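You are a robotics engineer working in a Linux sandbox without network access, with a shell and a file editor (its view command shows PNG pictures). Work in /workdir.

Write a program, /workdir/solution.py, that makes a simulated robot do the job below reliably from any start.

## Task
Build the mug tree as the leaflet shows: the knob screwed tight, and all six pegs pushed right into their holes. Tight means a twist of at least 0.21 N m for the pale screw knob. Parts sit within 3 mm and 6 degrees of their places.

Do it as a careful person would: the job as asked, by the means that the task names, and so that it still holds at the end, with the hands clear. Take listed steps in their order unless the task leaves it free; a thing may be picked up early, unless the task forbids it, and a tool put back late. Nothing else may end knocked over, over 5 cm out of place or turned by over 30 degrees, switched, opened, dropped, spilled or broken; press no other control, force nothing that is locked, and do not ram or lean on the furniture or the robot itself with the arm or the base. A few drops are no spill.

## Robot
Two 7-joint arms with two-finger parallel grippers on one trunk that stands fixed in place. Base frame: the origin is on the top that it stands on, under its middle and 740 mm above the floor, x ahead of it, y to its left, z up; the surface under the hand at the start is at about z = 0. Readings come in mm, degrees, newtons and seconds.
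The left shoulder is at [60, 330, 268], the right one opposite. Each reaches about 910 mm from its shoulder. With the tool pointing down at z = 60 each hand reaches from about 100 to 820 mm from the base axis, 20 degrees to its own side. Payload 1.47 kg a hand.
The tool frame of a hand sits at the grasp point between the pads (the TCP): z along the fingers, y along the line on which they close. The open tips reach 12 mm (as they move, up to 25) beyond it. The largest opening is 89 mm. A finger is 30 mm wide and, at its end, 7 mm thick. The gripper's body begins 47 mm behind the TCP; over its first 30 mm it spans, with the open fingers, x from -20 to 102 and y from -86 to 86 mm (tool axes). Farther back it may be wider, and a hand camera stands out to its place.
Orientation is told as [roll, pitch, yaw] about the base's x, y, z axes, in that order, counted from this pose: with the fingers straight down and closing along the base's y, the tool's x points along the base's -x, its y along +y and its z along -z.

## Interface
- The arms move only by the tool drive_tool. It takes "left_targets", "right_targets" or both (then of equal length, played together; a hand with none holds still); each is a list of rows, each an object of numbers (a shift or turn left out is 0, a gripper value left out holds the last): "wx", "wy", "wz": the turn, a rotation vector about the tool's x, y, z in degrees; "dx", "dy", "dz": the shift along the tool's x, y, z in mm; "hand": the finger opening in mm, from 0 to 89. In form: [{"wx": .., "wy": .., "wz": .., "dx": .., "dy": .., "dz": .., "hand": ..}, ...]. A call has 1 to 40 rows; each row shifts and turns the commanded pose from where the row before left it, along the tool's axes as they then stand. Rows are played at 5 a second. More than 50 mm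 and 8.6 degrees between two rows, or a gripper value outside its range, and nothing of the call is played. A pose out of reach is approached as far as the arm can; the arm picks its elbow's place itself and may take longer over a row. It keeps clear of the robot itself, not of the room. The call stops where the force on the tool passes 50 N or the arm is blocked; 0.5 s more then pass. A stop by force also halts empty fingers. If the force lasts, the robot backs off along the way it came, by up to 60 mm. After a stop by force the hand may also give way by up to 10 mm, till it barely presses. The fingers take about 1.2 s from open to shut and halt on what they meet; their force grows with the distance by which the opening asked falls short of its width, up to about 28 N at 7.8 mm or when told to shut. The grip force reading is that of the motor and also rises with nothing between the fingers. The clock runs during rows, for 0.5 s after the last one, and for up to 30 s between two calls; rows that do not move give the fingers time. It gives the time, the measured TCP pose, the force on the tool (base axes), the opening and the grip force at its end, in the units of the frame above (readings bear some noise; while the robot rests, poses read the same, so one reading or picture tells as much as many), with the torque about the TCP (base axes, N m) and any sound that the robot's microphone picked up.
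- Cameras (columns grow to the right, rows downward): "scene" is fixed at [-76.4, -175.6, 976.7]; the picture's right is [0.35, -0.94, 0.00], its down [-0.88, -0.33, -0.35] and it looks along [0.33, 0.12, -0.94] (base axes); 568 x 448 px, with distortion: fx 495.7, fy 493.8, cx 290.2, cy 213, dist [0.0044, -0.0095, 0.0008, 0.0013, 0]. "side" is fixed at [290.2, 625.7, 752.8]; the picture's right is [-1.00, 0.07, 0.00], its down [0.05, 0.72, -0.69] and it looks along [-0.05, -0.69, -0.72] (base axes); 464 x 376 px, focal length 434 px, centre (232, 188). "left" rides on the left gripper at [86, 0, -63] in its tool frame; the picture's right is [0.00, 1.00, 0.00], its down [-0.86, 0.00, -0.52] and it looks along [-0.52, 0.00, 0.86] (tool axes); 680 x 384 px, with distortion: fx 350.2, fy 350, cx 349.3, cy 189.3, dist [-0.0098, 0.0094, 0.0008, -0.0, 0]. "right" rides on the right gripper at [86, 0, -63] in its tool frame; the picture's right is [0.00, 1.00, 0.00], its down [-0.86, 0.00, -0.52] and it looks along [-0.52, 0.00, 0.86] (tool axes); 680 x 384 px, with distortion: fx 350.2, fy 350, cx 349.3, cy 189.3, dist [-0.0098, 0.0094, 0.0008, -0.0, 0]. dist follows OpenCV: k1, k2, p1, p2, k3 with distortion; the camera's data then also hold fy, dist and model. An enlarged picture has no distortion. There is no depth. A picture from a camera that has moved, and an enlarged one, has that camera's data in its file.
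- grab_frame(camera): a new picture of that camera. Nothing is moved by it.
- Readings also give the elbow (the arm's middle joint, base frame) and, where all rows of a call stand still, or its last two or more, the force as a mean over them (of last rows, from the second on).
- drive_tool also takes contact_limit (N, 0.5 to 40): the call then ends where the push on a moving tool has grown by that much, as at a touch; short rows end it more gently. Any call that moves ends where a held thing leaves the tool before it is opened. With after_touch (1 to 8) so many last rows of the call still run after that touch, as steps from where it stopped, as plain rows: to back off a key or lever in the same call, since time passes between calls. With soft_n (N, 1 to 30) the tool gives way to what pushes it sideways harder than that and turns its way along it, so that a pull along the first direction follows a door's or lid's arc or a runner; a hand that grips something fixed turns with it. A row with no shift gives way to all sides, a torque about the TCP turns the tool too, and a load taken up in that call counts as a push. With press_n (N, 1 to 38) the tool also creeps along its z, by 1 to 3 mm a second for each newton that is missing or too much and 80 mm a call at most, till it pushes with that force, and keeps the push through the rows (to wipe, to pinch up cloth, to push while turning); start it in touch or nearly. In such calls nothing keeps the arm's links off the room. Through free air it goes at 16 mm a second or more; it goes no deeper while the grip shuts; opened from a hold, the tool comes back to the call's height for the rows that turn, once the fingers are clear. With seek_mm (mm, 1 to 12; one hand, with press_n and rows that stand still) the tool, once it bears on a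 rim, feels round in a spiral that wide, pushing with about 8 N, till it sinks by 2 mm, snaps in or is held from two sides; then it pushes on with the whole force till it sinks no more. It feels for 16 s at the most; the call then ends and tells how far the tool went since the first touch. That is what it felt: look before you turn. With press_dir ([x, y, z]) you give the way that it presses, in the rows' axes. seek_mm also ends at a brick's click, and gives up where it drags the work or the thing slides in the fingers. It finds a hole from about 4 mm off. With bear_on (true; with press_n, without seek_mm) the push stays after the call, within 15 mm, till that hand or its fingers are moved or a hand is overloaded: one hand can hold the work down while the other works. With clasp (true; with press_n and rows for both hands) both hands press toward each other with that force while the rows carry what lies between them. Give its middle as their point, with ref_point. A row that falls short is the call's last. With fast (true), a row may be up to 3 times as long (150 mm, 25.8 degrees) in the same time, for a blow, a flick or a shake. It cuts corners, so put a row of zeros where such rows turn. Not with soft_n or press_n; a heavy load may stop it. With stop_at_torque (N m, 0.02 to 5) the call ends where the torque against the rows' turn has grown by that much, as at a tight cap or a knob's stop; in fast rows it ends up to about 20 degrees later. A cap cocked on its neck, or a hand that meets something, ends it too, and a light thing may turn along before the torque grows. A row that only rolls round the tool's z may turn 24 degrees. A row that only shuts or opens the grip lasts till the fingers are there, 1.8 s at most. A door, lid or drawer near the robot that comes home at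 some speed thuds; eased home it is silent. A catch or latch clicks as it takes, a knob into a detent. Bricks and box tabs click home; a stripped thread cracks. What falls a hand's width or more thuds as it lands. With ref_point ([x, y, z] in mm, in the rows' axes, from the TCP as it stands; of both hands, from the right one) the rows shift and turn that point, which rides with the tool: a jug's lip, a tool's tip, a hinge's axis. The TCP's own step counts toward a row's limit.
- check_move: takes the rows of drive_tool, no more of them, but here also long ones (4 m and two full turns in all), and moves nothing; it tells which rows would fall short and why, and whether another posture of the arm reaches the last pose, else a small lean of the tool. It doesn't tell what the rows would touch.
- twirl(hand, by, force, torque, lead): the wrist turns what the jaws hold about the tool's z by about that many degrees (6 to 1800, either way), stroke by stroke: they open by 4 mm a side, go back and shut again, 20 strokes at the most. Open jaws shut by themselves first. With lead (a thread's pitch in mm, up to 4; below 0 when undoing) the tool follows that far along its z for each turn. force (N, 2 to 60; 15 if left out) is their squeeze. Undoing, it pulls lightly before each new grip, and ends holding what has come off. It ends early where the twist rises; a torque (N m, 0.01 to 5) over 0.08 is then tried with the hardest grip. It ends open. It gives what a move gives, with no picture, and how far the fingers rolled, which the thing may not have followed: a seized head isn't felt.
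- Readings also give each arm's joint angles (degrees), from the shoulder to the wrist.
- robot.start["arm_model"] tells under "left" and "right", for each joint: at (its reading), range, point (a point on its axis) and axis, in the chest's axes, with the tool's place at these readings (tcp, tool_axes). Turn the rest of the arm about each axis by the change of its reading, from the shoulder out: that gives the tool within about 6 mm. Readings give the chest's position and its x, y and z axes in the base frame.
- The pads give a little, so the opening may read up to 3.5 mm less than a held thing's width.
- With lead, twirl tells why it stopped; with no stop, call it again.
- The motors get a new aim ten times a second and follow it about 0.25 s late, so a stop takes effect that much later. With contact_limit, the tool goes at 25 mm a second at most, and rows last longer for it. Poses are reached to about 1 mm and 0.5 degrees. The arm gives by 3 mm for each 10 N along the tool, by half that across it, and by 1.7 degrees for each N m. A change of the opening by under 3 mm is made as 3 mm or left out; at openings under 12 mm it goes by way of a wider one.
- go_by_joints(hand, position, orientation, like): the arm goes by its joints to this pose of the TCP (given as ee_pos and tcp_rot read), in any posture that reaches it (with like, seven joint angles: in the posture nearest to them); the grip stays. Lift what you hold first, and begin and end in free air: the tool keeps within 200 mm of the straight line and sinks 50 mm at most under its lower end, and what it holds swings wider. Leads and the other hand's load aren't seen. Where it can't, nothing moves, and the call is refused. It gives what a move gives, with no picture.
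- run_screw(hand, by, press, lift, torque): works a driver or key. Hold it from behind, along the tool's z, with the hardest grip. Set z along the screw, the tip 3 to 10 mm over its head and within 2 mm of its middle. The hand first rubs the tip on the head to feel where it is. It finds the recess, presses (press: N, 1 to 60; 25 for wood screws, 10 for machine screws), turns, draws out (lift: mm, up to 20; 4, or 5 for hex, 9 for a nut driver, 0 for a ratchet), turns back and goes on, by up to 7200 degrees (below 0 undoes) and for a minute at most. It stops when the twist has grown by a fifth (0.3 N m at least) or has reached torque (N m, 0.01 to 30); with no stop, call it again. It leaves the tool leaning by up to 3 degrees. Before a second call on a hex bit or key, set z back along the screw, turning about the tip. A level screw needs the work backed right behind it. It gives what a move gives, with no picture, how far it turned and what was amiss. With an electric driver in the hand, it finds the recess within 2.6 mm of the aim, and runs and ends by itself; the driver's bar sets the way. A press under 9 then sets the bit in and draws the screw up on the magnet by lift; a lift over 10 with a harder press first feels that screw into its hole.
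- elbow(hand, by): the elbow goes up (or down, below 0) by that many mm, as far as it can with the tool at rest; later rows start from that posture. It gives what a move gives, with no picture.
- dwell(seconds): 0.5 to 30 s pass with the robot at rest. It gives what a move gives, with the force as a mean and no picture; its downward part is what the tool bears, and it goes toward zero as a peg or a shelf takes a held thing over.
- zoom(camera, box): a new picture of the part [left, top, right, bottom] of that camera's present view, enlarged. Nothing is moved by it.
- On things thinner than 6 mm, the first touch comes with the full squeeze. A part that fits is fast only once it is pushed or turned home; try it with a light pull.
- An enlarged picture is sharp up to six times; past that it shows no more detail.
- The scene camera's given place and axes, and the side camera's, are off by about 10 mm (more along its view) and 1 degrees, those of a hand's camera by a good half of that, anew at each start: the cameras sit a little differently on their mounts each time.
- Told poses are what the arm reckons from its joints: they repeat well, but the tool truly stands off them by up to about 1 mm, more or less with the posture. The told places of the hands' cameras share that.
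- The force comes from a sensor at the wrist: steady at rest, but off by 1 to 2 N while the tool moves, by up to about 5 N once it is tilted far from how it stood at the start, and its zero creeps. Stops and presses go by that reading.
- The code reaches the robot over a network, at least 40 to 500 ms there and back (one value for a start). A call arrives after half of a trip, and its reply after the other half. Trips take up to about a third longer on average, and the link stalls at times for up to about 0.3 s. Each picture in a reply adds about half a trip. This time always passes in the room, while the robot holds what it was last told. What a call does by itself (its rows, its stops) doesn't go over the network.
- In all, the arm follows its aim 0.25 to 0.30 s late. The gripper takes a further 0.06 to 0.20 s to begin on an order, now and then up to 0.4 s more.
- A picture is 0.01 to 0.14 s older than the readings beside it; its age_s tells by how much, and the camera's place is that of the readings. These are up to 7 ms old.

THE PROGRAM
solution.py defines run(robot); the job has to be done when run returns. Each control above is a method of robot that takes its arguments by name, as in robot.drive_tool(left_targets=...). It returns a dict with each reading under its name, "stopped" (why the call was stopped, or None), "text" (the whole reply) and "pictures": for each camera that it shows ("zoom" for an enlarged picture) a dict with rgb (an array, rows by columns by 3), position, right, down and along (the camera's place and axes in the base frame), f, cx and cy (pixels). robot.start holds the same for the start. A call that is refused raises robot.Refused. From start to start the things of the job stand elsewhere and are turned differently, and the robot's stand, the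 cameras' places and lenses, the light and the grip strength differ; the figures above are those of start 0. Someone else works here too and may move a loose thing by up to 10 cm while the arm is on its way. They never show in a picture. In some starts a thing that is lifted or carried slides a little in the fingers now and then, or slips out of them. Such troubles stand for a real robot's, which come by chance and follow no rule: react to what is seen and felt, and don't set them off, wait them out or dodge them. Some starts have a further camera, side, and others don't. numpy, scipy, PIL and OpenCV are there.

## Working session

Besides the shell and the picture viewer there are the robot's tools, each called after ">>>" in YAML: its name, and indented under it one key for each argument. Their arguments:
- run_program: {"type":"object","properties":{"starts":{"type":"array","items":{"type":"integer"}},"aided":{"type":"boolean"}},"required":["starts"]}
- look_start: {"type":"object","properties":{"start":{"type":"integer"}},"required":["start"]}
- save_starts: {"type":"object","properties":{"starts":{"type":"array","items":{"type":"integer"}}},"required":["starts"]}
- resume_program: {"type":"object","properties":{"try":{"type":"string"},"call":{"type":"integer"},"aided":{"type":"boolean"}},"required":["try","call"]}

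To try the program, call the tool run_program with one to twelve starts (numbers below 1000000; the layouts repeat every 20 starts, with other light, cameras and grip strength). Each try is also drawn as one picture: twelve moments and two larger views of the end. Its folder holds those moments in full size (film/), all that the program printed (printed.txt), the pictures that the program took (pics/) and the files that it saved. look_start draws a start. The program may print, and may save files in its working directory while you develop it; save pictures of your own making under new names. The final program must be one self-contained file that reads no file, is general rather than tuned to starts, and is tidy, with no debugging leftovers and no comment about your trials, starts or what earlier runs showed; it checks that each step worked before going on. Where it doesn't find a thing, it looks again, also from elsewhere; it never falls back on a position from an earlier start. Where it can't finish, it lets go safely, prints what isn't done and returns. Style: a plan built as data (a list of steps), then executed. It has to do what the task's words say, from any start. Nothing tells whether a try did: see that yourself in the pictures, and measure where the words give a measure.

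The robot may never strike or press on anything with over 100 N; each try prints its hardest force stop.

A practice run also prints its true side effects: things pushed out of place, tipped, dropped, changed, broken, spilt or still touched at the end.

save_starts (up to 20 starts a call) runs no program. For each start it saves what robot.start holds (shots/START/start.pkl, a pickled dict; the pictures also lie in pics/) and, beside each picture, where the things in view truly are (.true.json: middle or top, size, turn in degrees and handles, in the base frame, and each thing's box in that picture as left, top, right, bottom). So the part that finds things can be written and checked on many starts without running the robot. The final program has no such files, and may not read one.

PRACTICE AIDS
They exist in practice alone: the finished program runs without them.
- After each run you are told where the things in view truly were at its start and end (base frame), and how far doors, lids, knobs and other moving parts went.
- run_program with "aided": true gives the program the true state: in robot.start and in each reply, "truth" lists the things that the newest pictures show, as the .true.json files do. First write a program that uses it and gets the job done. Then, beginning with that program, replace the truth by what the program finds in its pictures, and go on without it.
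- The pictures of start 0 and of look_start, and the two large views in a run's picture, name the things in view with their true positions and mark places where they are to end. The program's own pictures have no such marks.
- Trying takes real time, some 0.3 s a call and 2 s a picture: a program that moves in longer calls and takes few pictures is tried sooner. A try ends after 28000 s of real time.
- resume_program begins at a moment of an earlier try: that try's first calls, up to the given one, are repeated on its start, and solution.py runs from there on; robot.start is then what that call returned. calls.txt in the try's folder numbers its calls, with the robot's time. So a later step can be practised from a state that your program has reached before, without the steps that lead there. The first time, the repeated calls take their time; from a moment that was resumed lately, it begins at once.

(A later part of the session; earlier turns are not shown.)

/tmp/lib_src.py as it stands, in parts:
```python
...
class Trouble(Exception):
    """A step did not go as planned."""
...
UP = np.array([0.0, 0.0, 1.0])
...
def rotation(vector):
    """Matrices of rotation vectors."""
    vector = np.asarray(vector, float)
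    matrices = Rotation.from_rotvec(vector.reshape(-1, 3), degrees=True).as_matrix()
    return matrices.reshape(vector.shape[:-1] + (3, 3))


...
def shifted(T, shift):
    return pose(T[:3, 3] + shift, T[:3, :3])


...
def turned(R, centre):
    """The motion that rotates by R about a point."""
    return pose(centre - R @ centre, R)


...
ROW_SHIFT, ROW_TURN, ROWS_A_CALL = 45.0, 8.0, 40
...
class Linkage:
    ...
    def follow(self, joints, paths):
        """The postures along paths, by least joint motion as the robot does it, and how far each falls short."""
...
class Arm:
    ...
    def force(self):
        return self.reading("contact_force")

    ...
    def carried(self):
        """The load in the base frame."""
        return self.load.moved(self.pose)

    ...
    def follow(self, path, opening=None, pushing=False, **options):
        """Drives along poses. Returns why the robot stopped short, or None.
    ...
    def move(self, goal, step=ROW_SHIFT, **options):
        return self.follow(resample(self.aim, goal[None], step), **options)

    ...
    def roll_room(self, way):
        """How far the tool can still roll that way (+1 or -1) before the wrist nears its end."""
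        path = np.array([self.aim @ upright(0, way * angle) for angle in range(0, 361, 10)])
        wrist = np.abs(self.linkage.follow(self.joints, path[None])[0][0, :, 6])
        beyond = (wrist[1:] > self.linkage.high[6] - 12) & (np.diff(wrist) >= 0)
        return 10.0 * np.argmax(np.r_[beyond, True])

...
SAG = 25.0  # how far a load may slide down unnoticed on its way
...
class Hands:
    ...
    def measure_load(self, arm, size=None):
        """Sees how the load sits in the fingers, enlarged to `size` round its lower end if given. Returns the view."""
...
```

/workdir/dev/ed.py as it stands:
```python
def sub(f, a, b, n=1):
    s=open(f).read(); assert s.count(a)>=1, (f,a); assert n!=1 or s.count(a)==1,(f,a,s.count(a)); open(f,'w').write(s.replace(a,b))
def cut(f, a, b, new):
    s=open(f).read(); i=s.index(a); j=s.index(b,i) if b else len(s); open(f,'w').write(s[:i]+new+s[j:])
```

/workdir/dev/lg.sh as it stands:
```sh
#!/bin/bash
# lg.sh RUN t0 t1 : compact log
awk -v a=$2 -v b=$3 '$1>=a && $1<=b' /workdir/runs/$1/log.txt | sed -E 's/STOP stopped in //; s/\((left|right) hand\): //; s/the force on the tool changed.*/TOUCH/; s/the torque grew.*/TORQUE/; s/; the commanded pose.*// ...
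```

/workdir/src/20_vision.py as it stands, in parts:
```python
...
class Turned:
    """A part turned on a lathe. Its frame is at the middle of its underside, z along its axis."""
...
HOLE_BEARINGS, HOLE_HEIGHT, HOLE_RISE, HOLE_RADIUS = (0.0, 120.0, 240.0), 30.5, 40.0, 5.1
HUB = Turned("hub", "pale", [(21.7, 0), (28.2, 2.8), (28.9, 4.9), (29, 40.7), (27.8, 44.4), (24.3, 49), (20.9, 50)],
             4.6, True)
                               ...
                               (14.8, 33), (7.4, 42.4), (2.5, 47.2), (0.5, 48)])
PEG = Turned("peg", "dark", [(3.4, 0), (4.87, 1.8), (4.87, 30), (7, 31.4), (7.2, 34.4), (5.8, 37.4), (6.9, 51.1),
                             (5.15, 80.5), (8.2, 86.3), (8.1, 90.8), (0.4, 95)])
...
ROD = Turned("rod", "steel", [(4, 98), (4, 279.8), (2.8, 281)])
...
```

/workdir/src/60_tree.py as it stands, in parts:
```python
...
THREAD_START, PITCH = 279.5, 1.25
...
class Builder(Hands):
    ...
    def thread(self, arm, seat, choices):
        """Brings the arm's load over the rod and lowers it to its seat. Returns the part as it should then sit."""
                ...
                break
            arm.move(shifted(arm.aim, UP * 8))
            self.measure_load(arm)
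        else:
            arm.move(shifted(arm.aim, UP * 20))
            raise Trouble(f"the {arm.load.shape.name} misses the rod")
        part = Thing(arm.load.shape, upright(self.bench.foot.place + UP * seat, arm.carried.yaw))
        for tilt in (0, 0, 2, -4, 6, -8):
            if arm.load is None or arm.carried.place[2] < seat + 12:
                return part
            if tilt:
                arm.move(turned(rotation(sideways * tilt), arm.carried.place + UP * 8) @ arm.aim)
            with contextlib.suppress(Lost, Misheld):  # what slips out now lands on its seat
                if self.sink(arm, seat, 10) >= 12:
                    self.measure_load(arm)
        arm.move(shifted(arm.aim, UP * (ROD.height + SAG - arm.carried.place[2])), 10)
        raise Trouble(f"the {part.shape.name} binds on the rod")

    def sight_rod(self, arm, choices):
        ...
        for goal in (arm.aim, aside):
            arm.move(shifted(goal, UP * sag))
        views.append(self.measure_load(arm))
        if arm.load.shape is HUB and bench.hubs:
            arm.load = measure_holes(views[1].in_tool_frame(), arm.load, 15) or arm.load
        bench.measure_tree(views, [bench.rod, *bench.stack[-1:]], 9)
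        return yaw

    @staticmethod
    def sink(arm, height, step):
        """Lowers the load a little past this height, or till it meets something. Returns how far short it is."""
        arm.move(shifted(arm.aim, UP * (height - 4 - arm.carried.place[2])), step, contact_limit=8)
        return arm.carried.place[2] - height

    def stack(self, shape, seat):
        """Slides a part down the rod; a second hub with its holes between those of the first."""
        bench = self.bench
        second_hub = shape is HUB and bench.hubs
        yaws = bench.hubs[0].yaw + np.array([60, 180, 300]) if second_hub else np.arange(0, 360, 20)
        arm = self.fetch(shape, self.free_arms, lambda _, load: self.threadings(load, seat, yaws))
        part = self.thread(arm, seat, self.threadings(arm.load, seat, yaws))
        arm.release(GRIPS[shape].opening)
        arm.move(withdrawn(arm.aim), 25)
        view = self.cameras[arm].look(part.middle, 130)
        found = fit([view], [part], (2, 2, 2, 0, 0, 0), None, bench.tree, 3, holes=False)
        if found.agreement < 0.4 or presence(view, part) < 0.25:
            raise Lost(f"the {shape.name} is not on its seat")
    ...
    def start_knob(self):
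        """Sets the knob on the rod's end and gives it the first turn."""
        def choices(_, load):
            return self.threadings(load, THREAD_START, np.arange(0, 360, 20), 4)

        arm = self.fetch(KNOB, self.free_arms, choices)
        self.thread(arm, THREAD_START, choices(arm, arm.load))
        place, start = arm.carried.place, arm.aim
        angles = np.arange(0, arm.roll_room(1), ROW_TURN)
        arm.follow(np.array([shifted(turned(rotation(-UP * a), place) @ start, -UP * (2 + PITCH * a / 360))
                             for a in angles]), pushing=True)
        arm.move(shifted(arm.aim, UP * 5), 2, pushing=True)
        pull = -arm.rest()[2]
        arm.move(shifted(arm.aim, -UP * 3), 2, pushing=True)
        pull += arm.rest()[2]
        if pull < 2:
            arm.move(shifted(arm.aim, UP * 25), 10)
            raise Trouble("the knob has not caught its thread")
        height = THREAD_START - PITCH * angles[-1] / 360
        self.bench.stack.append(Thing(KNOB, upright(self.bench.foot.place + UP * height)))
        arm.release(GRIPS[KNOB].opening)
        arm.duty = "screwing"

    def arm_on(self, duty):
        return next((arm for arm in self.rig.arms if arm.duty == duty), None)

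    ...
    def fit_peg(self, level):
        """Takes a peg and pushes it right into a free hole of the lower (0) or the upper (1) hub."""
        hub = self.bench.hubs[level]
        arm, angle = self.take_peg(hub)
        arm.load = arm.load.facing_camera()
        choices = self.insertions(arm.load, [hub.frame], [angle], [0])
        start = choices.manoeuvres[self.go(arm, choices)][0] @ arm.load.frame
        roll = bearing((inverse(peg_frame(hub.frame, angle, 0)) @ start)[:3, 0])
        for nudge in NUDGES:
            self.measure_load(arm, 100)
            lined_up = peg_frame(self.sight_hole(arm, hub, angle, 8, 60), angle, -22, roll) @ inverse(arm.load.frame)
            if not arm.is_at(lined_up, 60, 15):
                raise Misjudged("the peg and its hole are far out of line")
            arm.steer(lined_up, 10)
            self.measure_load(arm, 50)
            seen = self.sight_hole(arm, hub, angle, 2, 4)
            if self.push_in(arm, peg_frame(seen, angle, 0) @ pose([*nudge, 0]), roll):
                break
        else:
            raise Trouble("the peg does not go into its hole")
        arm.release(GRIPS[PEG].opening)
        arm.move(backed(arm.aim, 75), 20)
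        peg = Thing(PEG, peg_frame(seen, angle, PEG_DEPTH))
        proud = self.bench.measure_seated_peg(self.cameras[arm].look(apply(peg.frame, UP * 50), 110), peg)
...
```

```bash
cd /workdir; for r in 021_start60 021_start71; do echo "## $r"; W=150 dev/lg.sh $r 300 2000 | grep -E "===== |push_in n|!!!!!" | head -90; done
```

```text
## 021_start60
 306.3 ===== knob tight
 392.0 ===== lower peg 1
 440.1 r fit_peg>push_in n16 c7 p[305.2 -83.6 161.4] F[-0.8 -1.8 -0.7] tw0.00 o13.9 
 441.7 r fit_peg>push_in n4 c13 p[304.8 -81.6 159.1] F[-1.1 -0.4 0.1] tw0.00 o13.9 row 4 TOUCH
 443.5 r fit_peg>push_in n4 c13 p[302.3 -77.8 155.4] F[-0.5 -0.4 0.4] tw-0.01 o13.9 row 4 TOUCH
 446.6 ===== lower peg 2
 498.4 r fit_peg>push_in n16 c7 p[301.3 -86.9 161.7] F[-0.6 -0.8 0.1] tw-0.01 o13.9 
 499.8 r fit_peg>push_in n4 c13 p[299.5 -81.4 156.6] F[2.1 -5.8 4.7] tw-0.01 o13.9 
 503.2 ===== lower peg 3
 556.3 r fit_peg>push_in n16 c7 p[287.4 -91.9 160.6] F[-0.1 -3.5 -1.1] tw0.00 o13.9 
 557.7 r fit_peg>push_in n4 c13 p[286. -86.5 155.8] F[-1.1 -12.4 5.1] tw0.00 o13.9 
 561.2 ===== upper peg 1
 607.0 r fit_peg>push_in n17 c7 p[312.8 -83.5 265.4] F[0.2 -0.5 -1.1] tw-0.03 o14.4 row 14 TOUCH
 608.8 r fit_peg>push_in n6 p[326. -107.6 289.5] F[-0.4 -0.2 -0.1] tw-0.01 o14.4 
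 615.9 r fit_peg>push_in n17 c7 p[315.3 -84. 265.6] F[0.6 -1. -1.6] tw-0.06 o14.4 row 14 TOUCH
 617.8 r fit_peg>push_in n6 p[328.5 -106.3 289.3] F[-0.5 -0.3 -0.3] tw-0.00 o14.4 
 623.7 r fit_peg>push_in n16 c7 p[316.7 -89.4 270.5] F[0. -0.8 -0.3] tw-0.01 o14.4 row 8 TOUCH
 625.1 r fit_peg>push_in n4 p[327. -107.8 288.1] F[-0.4 -0.1 -0.1] tw-0.01 o14.4 
 631.5 r fit_peg>push_in n17 c7 p[315.4 -88.3 269.9] F[-0.5 -0.7 -0.5] tw-0.02 o14.4 row 10 TOUCH
 632.9 r fit_peg>push_in n4 p[326.5 -108.1 289.1] F[-0.5 -0.3 0.] tw-0.01 o14.4 
 639.1 r fit_peg>push_in n16 c7 p[314.6 -90.4 269.6] F[1.4 -0.3 -2.2] tw-0.08 o14.4 row 9 TOUCH
 640.5 r fit_peg>push_in n4 p[324.4 -108.5 289.5] F[-0.5 0.1 0.] tw-0.02 o14.4 
 640.5 !!!!! Trouble the peg does not go into its hole
 669.1 r fit_peg>push_in n16 c7 p[309.4 -79.1 259.4] F[2.3 -1. -0.7] tw-0.07 o13.9 
 670.8 r fit_peg>push_in n4 c13 p[306.9 -74.9 255.3] F[0.7 -1.3 0.] tw-0.04 o13.9 row 4 TOUCH
 673.9 ===== upper peg 2
 725.6 r fit_peg>push_in n17 c7 p[300.5 -92.7 260.4] F[-0.5 -0.3 1.9] tw0.04 o13.9 
 727.0 r fit_peg>push_in n5 c13 p[300.1 -91.7 259.2] F[-0.3 -0.1 -0.1] tw-0.01 o13.9 row 4 TOUCH
 728.3 r fit_peg>push_in n5 c13 p[299.7 -90.6 257.6] F[-0.8 0.1 0.1] tw-0.00 o13.9 row 4 TOUCH
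 730.5 r fit_peg>push_in n8 p[309.4 -125.1 288.2] F[-0.2 -0.2 -0.1] tw-0.02 o13.9 
 739.1 r fit_peg>push_in n16 c7 p[300.6 -92.3 258.5] F[-0.4 0.7 -0.2] tw0.01 o13.9 row 16 TOUCH
 740.4 r fit_peg>push_in n5 c13 p[300.6 -92.1 257.9] F[-0.6 -0.3 0.] tw-0.01 o13.9 row 4 TOUCH
 741.7 r fit_peg>push_in n5 c13 p[300. -90.4 257.2] F[-0.7 0.2 0.7] tw0.02 o13.9 row 4 TOUCH
 743.9 r fit_peg>push_in n8 p[308.9 -125.2 286.4] F[-0.5 -0.4 0.1] tw-0.01 o13.9 
 751.7 r fit_peg>push_in n16 c7 p[304. -94.5 263.2] F[-0.3 -0.6 -3.2] tw-0.05 o13.9 row 14 TOUCH
 753.7 r fit_peg>push_in n7 p[311. -121.4 287.7] F[-0.5 -0.1 -0.1] tw-0.01 o13.9 
 761.3 r fit_peg>push_in n17 c7 p[310.8 -96.2 262.6] F[-1.2 -1.6 -3.3] tw-0.11 o13.9 row 14 TOUCH
 763.1 r fit_peg>push_in n6 p[317.9 -120. 284.8] F[-0.6 -0.3 0.] tw-0.01 o13.9 
 770.2 r fit_peg>push_in n16 c7 p[311.4 -101.9 269.1] F[0.4 -2.4 -0.9] tw-0.08 o13.9 row 10 TOUCH
 771.6 r fit_peg>push_in n4 p[317.4 -123.7 288.3] F[-0.5 -0.2 -0.1] tw-0.01 o13.9 
 771.6 !!!!! Trouble the peg does not go into its hole
 799.0 r fit_peg>push_in n16 c7 p[313.8 -91.5 268.7] F[1.1 -1.5 -4.] tw-0.13 o13.9 row 11 TOUCH
 800.9 r fit_peg>push_in n6 p[321.6 -114.8 291.1] F[-0.6 -0.2 -0.1] tw-0.01 o13.9 
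 808.9 r fit_peg>push_in n16 c7 p[306.4 -92.9 264.1] F[-0.5 -1.1 -0.1] tw-0.03 o13.9 row 15 TOUCH
 810.9 r fit_peg>push_in n7 p[313.5 -121.2 289.] F[-0.7 -0.2 -0.1] tw-0.01 o13.9 
 818.7 r fit_peg>push_in n17 c7 p[305.3 -92.3 266.] F[0.5 -0.8 -4.] tw-0.12 o13.9 row 15 TOUCH
 820.7 r fit_peg>push_in n7 p[313.5 -119.7 290.9] F[-0.5 -0.4 -0.2] tw-0.01 o13.9 
 829.1 r fit_peg>push_in n16 c7 p[304.9 -91.2 263.] F[-0.3 -5.3 3.2] tw-0.03 o13.9 
 831.0 r fit_peg>push_in n5 c13 p[302.4 -83. 255.9] F[-0.3 -1.8 -0.1] tw-0.04 o13.9 row 5 TOUCH
 834.0 ===== upper peg 3
 881.6 r fit_peg>push_in n16 c7 p[312.6 -91.4 262.2] F[-0.5 -1.6 -0.6] tw-0.05 o13.9 row 13 TOUCH
 883.4 r fit_peg>push_in n6 p[322.8 -116.8 286.8] F[-0.5 -0.6 -0.2] tw-0.02 o13.9 
 890.5 r fit_peg>push_in n16 c7 p[314.6 -95.8 264.8] F[-0.6 -1. 0.] tw-0.02 o13.9 row 10 TOUCH
 892.4 r fit_peg>push_in n6 p[323.1 -117.2 285.4] F[-0.4 -0.5 0.] tw-0.02 o13.9 
 898.9 r fit_peg>push_in n17 c7 p[313.4 -98.9 268.7] F[-0.4 -1.9 -0.8] tw-0.05 o13.9 row 8 TOUCH
 900.3 r fit_peg>push_in n4 p[321.4 -117.9 287.1] F[-0.4 -0.5 0.] tw-0.02 o13.9 
 908.0 r fit_peg>push_in n16 c7 p[311.4 -91.4 262.1] F[-0.4 -1.3 0.] tw-0.03 o13.9 row 14 TOUCH
 909.9 r fit_peg>push_in n6 p[322.2 -116.6 285.6] F[-0.4 -0.6 0.] tw-0.02 o13.9 
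 918.2 r fit_peg>push_in n17 c7 p[309.1 -89.6 258.4] F[-0.5 -5.4 4.1] tw-0.02 o13.9 
 919.5 r fit_peg>push_in n5 c13 p[308.8 -88.9 257.2] F[-0.3 -0.4 0.1] tw-0.01 o13.9 row 4 TOUCH
 921.2 r fit_peg>push_in n6 c13 p[307.3 -84.4 253.8] F[-0.7 -0.5 0.3] tw-0.02 o13.9 row 6 TOUCH
 923.5 r fit_peg>push_in n8 p[321. -119.1 285.4] F[-0.4 -0.3 -0.1] tw-0.02 o13.9 
 923.5 !!!!! Trouble the peg does not go into its hole
 951.2 r fit_peg>push_in n17 c7 p[309.2 -87.1 256.6] F[-0.8 -4.6 2.8] tw-0.03 o13.9 
 952.5 r fit_peg>push_in n5 c13 p[309.1 -86.9 255.9] F[-0.5 -0.8 -0.8] tw-0.04 o13.9 row 4 TOUCH
 953.9 r fit_peg>push_in n5 c13 p[308. -85.2 254.4] F[-0.8 -0.6 -0.4] tw-0.03 o13.9 row 4 TOUCH
 956.1 r fit_peg>push_in n8 p[322.6 -118.3 284.1] F[-0.3 -0.7 -0.2] tw-0.02 o13.9 
 963.7 r fit_peg>push_in n16 c7 p[314.1 -92.6 261.3] F[-0.4 -0.5 0.3] tw-0.01 o13.9 row 13 TOUCH
 965.5 r fit_peg>push_in n6 p[323.1 -117.3 283.3] F[-0.3 -0.8 0.1] tw-0.01 o13.9 
 971.9 r fit_peg>push_in n16 c7 p[316.4 -97.2 267.3] F[0.7 -3. -2.6] tw-0.12 o13.9 row 8 TOUCH
 973.3 r fit_peg>push_in n4 p[323.7 -115.1 285.4] F[-0.3 -0.9 0.] tw-0.02 o13.9 
 979.7 r fit_peg>push_in n16 c7 p[318. -96.5 265.9] F[0.6 -3.4 -2.] tw-0.12 o13.9 row 8 TOUCH
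 981.1 r fit_peg>push_in n4 p[326.3 -115. 284.5] F[-0.2 -0.7 0.1] tw-0.02 o13.9 
 989.1 r fit_peg>push_in n16 c7 p[313.7 -90.2 259.3] F[0.3 -1.3 -0.3] tw-0.03 o13.9 row 16 TOUCH
 991.1 r fit_peg>push_in n7 p[324.1 -116.4 284.6] F[-0.2 -0.7 0.] tw-0.02 o13.9 
 991.1 !!!!! Trouble the peg does not go into its hole
1027.2 !!!!! Lost the peg is not where it was
1096.8 r fit_peg>push_in n16 c7 p[316.9 -78.5 256.8] F[-0.3 -0.7 0.2] tw-0.01 o13.9 
1098.2 r fit_peg>push_in n4 c13 p[316. -73.2 251.8] F[2.2 -8.4 8.5] tw-0.00 o13.9 
1101.7 ===== hands clear
## 021_start71
 371.7 ===== lower peg 1
 417.9 r fit_peg>push_in n16 c7 p[226.7 17.6 161.9] F[1.3 -3.2 -1.4] tw-0.00 o14.1 
 419.6 r fit_peg>push_in n4 c13 p[223.8 22.7 156.6] F[0.2 -1. -0.2] tw-0.01 o14.1 row 4 TOUCH
 422.8 ===== lower peg 2
 465.2 r fit_peg>push_in n17 c7 p[240.4 12.7 173.] F[1. -1.9 -1.4] tw-0.01 o14.1 row 10 TOUCH
 466.6 r fit_peg>push_in n4 p[253.3 -4.7 192.1] F[-0.1 -0.1 -0.3] tw-0.00 o14.1 
 474.1 r fit_peg>push_in n16 c7 p[235.4 18.9 164.2] F[0.4 -0.5 -0.4] tw-0.01 o14.1 row 16 TOUCH
 476.1 r fit_peg>push_in n7 p[253.2 -3.9 190.] F[0.1 0.1 -0.3] tw-0.02 o14.1 
 481.9 r fit_peg>push_in n16 c7 p[240.8 11.7 173.2] F[0.4 -0.9 0.] tw-0.01 o14.1 row 8 TOUCH
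 483.3 r fit_peg>push_in n4 p[253.3 -5. 191.1] F[-0.2 -0.1 -0.2] tw-0.01 o14.1 
 489.4 r fit_peg>push_in n16 c7 p[241.1 12.3 172.7] F[1.7 -1.7 -1.5] tw-0.02 o14.1 row 9 TOUCH
 490.8 r fit_peg>push_in n4 p[253.9 -3.7 191.1] F[-0.2 -0.1 -0.3] tw-0.01 o14.1 
 498.4 r fit_peg>push_in n16 c7 p[231.3 20.3 161.2] F[0.8 -1. -0.8] tw-0.01 o14.1 
 499.8 r fit_peg>push_in n4 c13 p[227.5 25.2 156.1] F[1.3 -7.6 3.1] tw-0.00 o14.1 
 503.2 ===== lower peg 3
 548.2 r fit_peg>push_in n17 c7 p[236.7 25. 160.9] F[0.4 -2.1 -0.8] tw-0.01 o14.1 
 549.6 r fit_peg>push_in n4 c13 p[233.1 29.1 155.9] F[1.8 -10.2 5.1] tw-0.02 o14.1 
 553.0 ===== upper peg 1
 603.4 r fit_peg>push_in n16 c7 p[231.1 19.9 262.2] F[1.9 -2.1 -0.6] tw-0.01 o14.1 
 604.9 r fit_peg>push_in n4 c13 p[227.8 24.7 257.4] F[3.5 -11.7 4.3] tw-0.01 o14.1 
 607.9 ===== upper peg 2
 655.8 r fit_peg>push_in n17 c7 p[248.8 24.1 269.2] F[0.7 -2.8 -1.3] tw-0.10 o14.1 row 9 TOUCH
 657.2 r fit_peg>push_in n4 p[264. 8.8 289.9] F[0.1 -0.3 0.] tw-0.03 o14.1 
 664.4 r fit_peg>push_in n16 c7 p[246.4 27.6 265.] F[0.4 -0.9 -1.1] tw-0.05 o14.1 row 13 TOUCH
 666.2 r fit_peg>push_in n6 p[265.1 8.1 288.2] F[0.2 -0.1 -0.2] tw-0.02 o14.1 
 672.3 r fit_peg>push_in n16 c7 p[252.9 24.6 270.5] F[0.8 -0.7 0.2] tw-0.04 o14.1 row 8 TOUCH
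 673.7 r fit_peg>push_in n4 p[267.1 9.9 288.2] F[-0.2 -0.1 0.1] tw-0.02 o14.1 
 679.9 r fit_peg>push_in n16 c7 p[253.3 24.6 270.1] F[1.7 -1.1 -1.2] tw-0.10 o14.1 row 9 TOUCH
 681.3 r fit_peg>push_in n4 p[266.5 10.6 289.1] F[0.1 -0.1 -0.1] tw-0.05 o14.1 
 688.6 r fit_peg>push_in n17 c7 p[248.1 28.3 265.8] F[1.7 -2.5 -2.2] tw-0.06 o14.1 row 15 TOUCH
 690.5 r fit_peg>push_in n6 p[265.6 8.8 288.9] F[0.4 -0.3 -0.1] tw-0.04 o14.1 
 690.5 !!!!! Trouble the peg does not go into its hole
 717.7 r fit_peg>push_in n16 c7 p[249.3 27.4 266.3] F[0.1 -3.6 0.] tw0.03 o14.1 row 13 TOUCH
 719.5 r fit_peg>push_in n6 p[267.8 8.8 289.9] F[0.2 -0.2 0.] tw-0.03 o14.1 
 727.7 r fit_peg>push_in n17 c7 p[247.9 26.1 264.2] F[-0.2 -1. 0.1] tw-0.03 o14.1 row 16 TOUCH
 729.0 r fit_peg>push_in n6 c13 p[247.9 26.3 263.9] F[-0.4 -2.1 0.5] tw-0.04 o14.1 row 3 TOUCH
 730.3 r fit_peg>push_in n7 c13 p[247.9 26.2 263.6] F[0.2 -1.3 0.2] tw-0.04 o14.1 row 4 TOUCH
 732.3 r fit_peg>push_in n7 p[269. 4.8 288.6] F[0.3 -0.4 -0.3] tw-0.04 o14.1 
 738.9 r fit_peg>push_in n16 c7 p[255.5 21.6 272.6] F[2.5 -2. -1.] tw-0.11 o14.1 row 8 TOUCH
 740.3 r fit_peg>push_in n4 p[268.5 8. 291.1] F[0.5 -0.3 -0.4] tw-0.03 o14.1 
 747.1 r fit_peg>push_in n16 c7 p[255.8 22.2 272.1] F[2.2 -2.1 -1.3] tw-0.11 o14.1 row 9 TOUCH
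 748.5 r fit_peg>push_in n4 p[268.6 6.7 289.8] F[0.2 -0.3 0.2] tw-0.02 o14.1 
 756.9 r fit_peg>push_in n17 c7 p[246.9 26.4 263.8] F[0.5 -1.4 -0.1] tw-0.06 o14.1 row 17 TOUCH
 758.2 r fit_peg>push_in n6 c13 p[246.8 26.5 263.7] F[0.4 -1.4 -0.3] tw-0.04 o14.1 row 3 TOUCH
 759.5 r fit_peg>push_in n7 c13 p[246.7 26.7 263.5] F[0. -1.5 -0.1] tw-0.05 o14.1 row 4 TOUCH
 761.5 r fit_peg>push_in n7 p[268.2 4.4 289.3] F[0.1 -0.2 -0.1] tw-0.04 o14.1 
 761.5 !!!!! Trouble the peg does not go into its hole
 803.3 !!!!! Lost the peg is not where it was
 875.0 r fit_peg>push_in n17 c7 p[249.5 24.9 261.5] F[0.1 -1.5 -0.3] tw-0.05 o14.1 row 16 TOUCH
 877.0 r fit_peg>push_in n7 p[269.9 3.8 286.9] F[0.3 -0.5 -0.1] tw-0.03 o14.1 
 885.1 r fit_peg>push_in n16 c7 p[248.6 24.8 261.] F[0. -0.9 0.5] tw-0.02 o14.1 row 16 TOUCH
 886.4 r fit_peg>push_in n6 c13 p[248.5 25.1 260.6] F[-0.2 -0.7 0.] tw-0.02 o14.1 row 4 TOUCH
 887.7 r fit_peg>push_in n7 c13 p[248.3 25.2 260.4] F[-0.5 -0.9 0.1] tw-0.02 o14.1 row 4 TOUCH
 889.7 r fit_peg>push_in n7 p[269.4 2.3 285.5] F[0.3 -0.5 -0.2] tw-0.03 o14.1 
 897.6 r fit_peg>push_in n16 c7 p[250.5 25.5 262.5] F[2.2 -1.7 -2.6] tw-0.11 o14.1 row 15 TOUCH
 899.6 r fit_peg>push_in n7 p[270. 5.2 287.3] F[0.2 -0.2 -0.2] tw-0.04 o14.1 
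 906.6 r fit_peg>push_in n17 c7 p[256.9 20.8 267.2] F[1.7 -3.4 -2.6] tw-0.17 o14.1 row 10 TOUCH
 908.0 r fit_peg>push_in n4 p[271. 5.3 286.8] F[0.4 -0.3 -0.2] tw-0.03 o14.1 
 916.4 r fit_peg>push_in n16 c7 p[247.4 27.6 258.7] F[1. -1.2 -0.6] tw-0.05 o14.1 row 16 TOUCH
 917.8 r fit_peg>push_in n5 c13 p[246.9 27.9 258.] F[0.6 -1.4 -0.8] tw-0.07 o14.1 row 4 TOUCH
 919.2 r fit_peg>push_in n5 c13 p[245.6 29.2 256.4] F[0.4 -0.9 -0.5] tw-0.05 o14.1 row 4 TOUCH
 921.4 r fit_peg>push_in n8 p[269.7 3.4 286.] F[0.1 -0.3 -0.2] tw-0.03 o14.1 
 921.4 !!!!! Trouble the peg does not go into its hole
 959.8 !!!!! Lost the peg is not where it was
1035.6 r fit_peg>push_in n16 c7 p[251.2 43.6 255.9] F[1.1 0. -0.2] tw-0.04 o14.1 
1037.0 r fit_peg>push_in n4 c13 p[248.7 48.2 250.7] F[4.3 -8.6 6.7] tw-0.02 o14.1 
1040.4 ===== upper peg 3
1092.0 r fit_peg>push_in n16 c7 p[243.4 30.4 255.3] F[0.1 -0.1 0.1] tw-0.03 o14.1 
1093.4 r fit_peg>push_in n4 c13 p[241.5 34.7 251.] F[2.4 -9. 7.1] tw0.02 o14.1 
1097.2 ===== hands clear
```

```bash
cd /workdir; python3 - <<'E'
import sys; sys.path.insert(0,'dev')
from ed import *
f='src/60_tree.py'
sub(f,'''            if arm.load is None or arm.carried.place[2] < seat + 12:
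                return part
''','''            if arm.load is None or arm.carried.place[2] < seat + 12:
                break
''')
sub(f,'''        arm.move(shifted(arm.aim, UP * (ROD.height + SAG - arm.carried.place[2])), 10)
        raise Trouble(f"the {part.shape.name} binds on the rod")
''','''        return part
''')
cut(f,'''        self.thread(arm, THREAD_START, choices(arm, arm.load))''','''        height = THREAD_START''','''        free = arm.force[2]
        self.thread(arm, THREAD_START, choices(arm, arm.load))
        place, start = arm.carried.place, arm.aim
        angles = np.arange(0, arm.roll_room(1), ROW_TURN)
        arm.follow(np.array([shifted(turned(rotation(-UP * a), place) @ start, -UP * (2 + PITCH * a / 360))
                             for a in angles]), pushing=True)
        if not self.holds_fast(arm, free):
            arm.move(shifted(arm.aim, UP * 25), 10)
            raise Trouble("the knob has not caught its thread")
''')
sub(f,'''    def arm_on(self, duty):''','''    @staticmethod
    def holds_fast(arm, free):
        """Pulls lightly upward, and tells whether the load resists; `free` is the upward force in free air."""
        for _ in range(6):
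            arm.move(shifted(arm.aim, UP * 2), pushing=True)
            if free - arm.force[2] > 3:
                arm.move(shifted(arm.aim, -UP * 2), pushing=True)
                return True
        return False

    def arm_on(self, duty):''')
sub(f,'''            self.measure_load(arm, 50)
''','''            self.measure_load(arm, 100)
''')
f='src/20_vision.py'
cut(f,'HUB = Turned(','PEG = Turned(','''HUB = Turned("hub", "pale", [(21.4, 0), (28.1, 2.9), (28.9, 5.1), (29, 41), (27.9, 44.2), (24.1, 48.9), (20.6, 50)],
             4.6, True)
SPACER = Turned("spacer", "red", [(16.8, 0), (18.4, 2.1), (17.9, 5.6), (13.9, 9.4), (17.7, 20.3), (17.7, 31.8),
                                  (13.9, 42.8), (17.9, 46.4), (18.4, 49.9), (16.8, 52)], 4.6)
COLLAR = Turned("collar", "red", [(13.6, 0), (18.3, 6.7), (18.4, 13.1), (13.9, 20)], 4.6)
KNOB = Turned("knob", "pale", [(11.8, 0), (13.4, 1.6), (12.9, 4.8), (8.2, 10.8), (12.4, 15.8), (15.7, 21), (15.8, 30.2),
                               (15, 33.1), (7.3, 42.7), (2.7, 47.4), (0.4, 48)])
''')
E
sed -n '/def start_knob/,/def arm_on/p' src/60_tree.py; dev/build.sh; python3 dev/t35.py 021_start60 021_start71 2>&1 | cut -c1-130
```

```text
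    def start_knob(self):
        """Sets the knob on the rod's end and gives it the first turn."""
        def choices(_, load):
            return self.threadings(load, THREAD_START, np.arange(0, 360, 20), 4)

        arm = self.fetch(KNOB, self.free_arms, choices)
        free = arm.force[2]
        self.thread(arm, THREAD_START, choices(arm, arm.load))
        place, start = arm.carried.place, arm.aim
        angles = np.arange(0, arm.roll_room(1), ROW_TURN)
        arm.follow(np.array([shifted(turned(rotation(-UP * a), place) @ start, -UP * (2 + PITCH * a / 360))
                             for a in angles]), pushing=True)
        if not self.holds_fast(arm, free):
            arm.move(shifted(arm.aim, UP * 25), 10)
            raise Trouble("the knob has not caught its thread")
        height = THREAD_START - PITCH * angles[-1] / 360
        self.bench.stack.append(Thing(KNOB, upright(self.bench.foot.place + UP * height)))
        arm.release(GRIPS[KNOB].opening)
        arm.duty = "screwing"

    @staticmethod
    def holds_fast(arm, free):
        """Pulls lightly upward, and tells whether the load resists; `free` is the upward force in free air."""
        for _ in range(6):
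            arm.move(shifted(arm.aim, UP * 2), pushing=True)
            if free - arm.force[2] > 3:
                arm.move(shifted(arm.aim, -UP * 2), pushing=True)
                return True
        return False

    def arm_on(self, duty):
#### 021_start60
GRASP  424.9  lean -0 inspect err [ 0.8 -0.4  0.5] confirm err [0.4 0.1 0.5] ag 1.00
   v45 swivel  -0.3 err side   0.0 axial   0.1 y -0.3 ag 0.98 tilt 49.9/50 | old-new tip side   1.4 axial  -0.2 swivel   1.0
   v47 swivel  -0.2 err side   0.2 axial   0.1 y -0.2 ag 0.98 tilt 50.3/50 | old-new tip side   1.5 axial  -0.5 swivel   1.0
GRASP  481.7  lean 0 inspect err [0.1 0.1 0.5] confirm err [-0.5  0.2  0.5] ag 0.99
   v54 swivel  -0.1 err side   0.3 axial  -0.1 y -0.2 ag 0.98 tilt 50.1/50 | old-new tip side   1.5 axial  -0.4 swivel   0.8
   v56 swivel  -0.3 err side  -0.6 axial   0.7 y -0.6 ag 0.98 tilt 49.9/50 | old-new tip side   1.7 axial  -0.7 swivel   1.0
GRASP  541.0  lean -0 inspect err [-0.1 -0.5  0.5] confirm err [-0.4 -0.3  0.5] ag 1.00
   v63 swivel  -0.2 err side  -0.3 axial  -0.2 y -0.3 ag 0.98 tilt 50.1/50 | old-new tip side   1.6 axial  -0.5 swivel   1.0
   v65 swivel  -0.2 err side  -0.0 axial   0.6 y  0.2 ag 0.98 tilt 49.8/50 | old-new tip side   1.7 axial  -0.8 swivel   1.1
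GRASP  591.8  lean 38 inspect err [ 0.6 -0.   0.1] confirm err [0.1 0.1 0.6] ag 1.00
   v72 swivel  -0.3 err side   0.4 axial  -0.6 y  0.5 ag 0.97 tilt 50.1/49 | old-new tip side   1.9 axial   0.5 swivel   3.0
   v74 swivel  -1.0 err side  -0.8 axial  -0.4 y  0.5 ag 0.98 tilt 49.9/49 | old-new tip side   0.8 axial   0.9 swivel   4.3
   v76 swivel  -0.8 err side  -0.6 axial   0.3 y -0.1 ag 0.96 tilt 49.6/49 | old-new tip side   1.7 axial   0.8 swivel   2.9
   v78 swivel  -1.6 err side  -1.9 axial   0.9 y  0.1 ag 0.98 tilt 50.3/50 | old-new tip side   0.1 axial   0.9 swivel   6.0
GRASP  709.7  lean 38 inspect err [-0.1 -0.2  0.7] confirm err [-0.2 -0.2  0.8] ag 1.00
   v103 swivel  -0.4 err side  -1.4 axial   0.0 y -0.3 ag 0.94 tilt 49.9/50 | old-new tip side   1.4 axial   0.9 swivel   2.6
   v105 swivel  -1.7 err side  -2.8 axial   0.5 y -0.1 ag 0.94 tilt 51.1/50 | old-new tip side   0.2 axial   0.9 swivel   5.8
   v107 swivel  -0.2 err side  -2.1 axial   0.6 y -0.7 ag 0.92 tilt 51.6/51 | old-new tip side   0.9 axial   0.8 swivel   4.5
   v109 swivel  -1.5 err side  -3.6 axial   0.6 y -0.3 ag 0.94 tilt 52.1/51 | old-new tip side   0.3 axial   0.8 swivel   6.9
GRASP  865.8  lean 38 inspect err [ 0.6 -0.5  0.2] confirm err [ 0.1 -0.1  0.6] ag 1.00
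   v146 swivel   1.0 err side   1.6 axial   0.0 y -0.1 ag 0.95 tilt 49.9/50 | old-new tip side   1.2 axial   0.7 swivel   4.0
   v148 swivel  -0.4 err side   0.8 axial  -0.1 y  0.2 ag 0.92 tilt 52.1/52 | old-new tip side   0.8 axial   0.9 swivel   5.0
   v150 swivel  -0.7 err side   0.3 axial   0.1 y  0.3 ag 0.98 tilt 51.8/51 | old-new tip side   0.4 axial   0.8 swivel   5.4
   v152 swivel  -1.1 err side  -0.6 axial  -0.3 y -0.0 ag 0.93 tilt 51.7/51 | old-new tip side   1.3 axial   0.5 swivel   5.7
GRASP 1079.3  lean 48 inspect err [-0.2  0.4  0.1] confirm err [-0.8  0.3 -0.4] ag 0.99
   v202 swivel  -1.1 err side   0.1 axial   0.3 y  0.8 ag 0.97 tilt 50.8/51 | old-new tip side   1.1 axial   1.4 swivel  -2.1
   v204 swivel  -4.4 err side  -1.0 axial  -0.5 y -0.5 ag 0.95 tilt 50.7/51 | old-new tip side  -1.4 axial   2.0 swivel   1.8
#### 021_start71
GRASP  403.0  lean 0 inspect err [-0.5  0.7  0.5] confirm err [-0.7  0.5  0.5] ag 1.00
   v45 swivel  -0.4 err side   0.2 axial   0.6 y  0.1 ag 0.98 tilt 50.1/50 | old-new tip side   1.7 axial  -0.7 swivel   1.1
   v47 swivel  -0.2 err side  -0.6 axial   1.1 y -0.5 ag 0.98 tilt 49.6/50 | old-new tip side   1.8 axial  -1.0 swivel   1.2
GRASP  451.4  lean -0 inspect err [-0.9 -0.   0.5] confirm err [-0.3  0.3  0.5] ag 0.99
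   v54 swivel  -0.4 err side   0.0 axial  -0.1 y -0.0 ag 0.98 tilt 50.2/50 | old-new tip side   1.6 axial  -0.7 swivel   0.7
   v56 swivel  -0.4 err side  -0.4 axial   1.0 y  0.6 ag 0.96 tilt 49.8/50 | old-new tip side   1.7 axial  -0.8 swivel   1.0
   v58 swivel  -1.6 err side  -0.2 axial   0.9 y  0.4 ag 0.96 tilt 49.9/49 | old-new tip side   1.5 axial  -0.7 swivel   1.6
   v60 swivel  -1.4 err side  -0.8 axial   1.0 y  0.0 ag 0.96 tilt 49.8/49 | old-new tip side   1.7 axial  -1.0 swivel   1.3
GRASP  532.6  lean 0 inspect err [-0.5 -0.5  0.5] confirm err [-0.9 -0.4  0.5] ag 0.99
   v79 swivel  -1.5 err side   0.2 axial  -1.2 y  0.3 ag 0.97 tilt 49.6/49 | old-new tip side   1.2 axial  -0.3 swivel   1.3
   v81 swivel  -0.8 err side   0.7 axial   0.2 y  0.6 ag 0.98 tilt 49.6/50 | old-new tip side   1.3 axial  -0.3 swivel   0.9
GRASP  585.9  lean 0 inspect err [ 0.4 -0.1  0.5] confirm err [ 0.1 -0.   0.5] ag 0.99
   v88 swivel  -0.4 err side  -0.1 axial  -0.4 y  0.6 ag 0.98 tilt 50.0/50 | old-new tip side   1.6 axial  -0.5 swivel   1.0
   v90 swivel  -0.4 err side  -0.2 axial   0.7 y  0.8 ag 0.98 tilt 49.6/49 | old-new tip side   1.7 axial  -0.8 swivel   1.1
GRASP  641.5  lean 38 inspect err [-0.2 -0.   0.8] confirm err [-0.2 -0.1  0.8] ag 1.00
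   v97 swivel  -0.3 err side   1.3 axial  -0.2 y  0.1 ag 0.98 tilt 49.9/50 | old-new tip side  -0.2 axial   0.8 swivel   7.3
   v99 swivel  -0.8 err side  -0.5 axial  -0.2 y  0.5 ag 0.98 tilt 50.0/50 | old-new tip side   1.4 axial   0.6 swivel   5.0
   v101 swivel  -0.9 err side   1.0 axial   0.5 y  0.5 ag 0.98 tilt 50.0/49 | old-new tip side   2.4 axial   0.1 swivel   3.4
   v103 swivel  -1.4 err side   0.3 axial  -0.1 y  0.7 ag 0.98 tilt 50.1/50 | old-new tip side  -0.2 axial   0.8 swivel   6.3
GRASP  859.0  lean 38 inspect err [-0.7  0.2  1.1] confirm err [-0.5  0.4  1. ] ag 1.00
   v153 swivel   2.2 err side   1.6 axial  -0.4 y  0.6 ag 0.97 tilt 48.7/49 | old-new tip side   3.0 axial   0.6 swivel   1.4
   v155 swivel   0.4 err side   0.7 axial   0.6 y  0.6 ag 0.98 tilt 51.3/51 | old-new tip side   1.2 axial   0.8 swivel   3.7
   v157 swivel   0.0 err side   1.2 axial   0.2 y  0.0 ag 0.98 tilt 51.5/52 | old-new tip side   2.0 axial   0.5 swivel   2.2
   v159 swivel  -0.9 err side  -0.1 axial   1.0 y  0.4 ag 0.96 tilt 50.8/51 | old-new tip side   2.0 axial   0.3 swivel   3.8
GRASP 1018.6  lean 48 inspect err [ 0.1 -0.4  0.4] confirm err [-0.5 -0.4 -0.2] ag 0.99
   v187 swivel  -1.2 err side   1.9 axial   0.6 y  0.6 ag 0.95 tilt 49.1/49 | old-new tip side   3.6 axial   0.2 swivel  -6.2
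   v189 swivel  -3.7 err side  -0.4 axial   0.6 y  0.0 ag 0.97 tilt 49.4/50 | old-new tip side  -0.6 axial   1.5 swivel   3.2
GRASP 1074.5  lean 48 inspect err [ 0.6 -0.3  0.8] confirm err [-0.3  0.2 -0. ] ag 1.00
   v196 swivel  -3.2 err side  -0.4 axial   0.9 y  0.1 ag 0.91 tilt 50.9/51 | old-new tip side  -1.1 axial   1.8 swivel   2.2
   v198 swivel  -6.0 err side  -2.6 axial   0.5 y  0.9 ag 0.97 tilt 50.6/50 | old-new tip side  -0.9 axial   1.5 swivel   5.4
```

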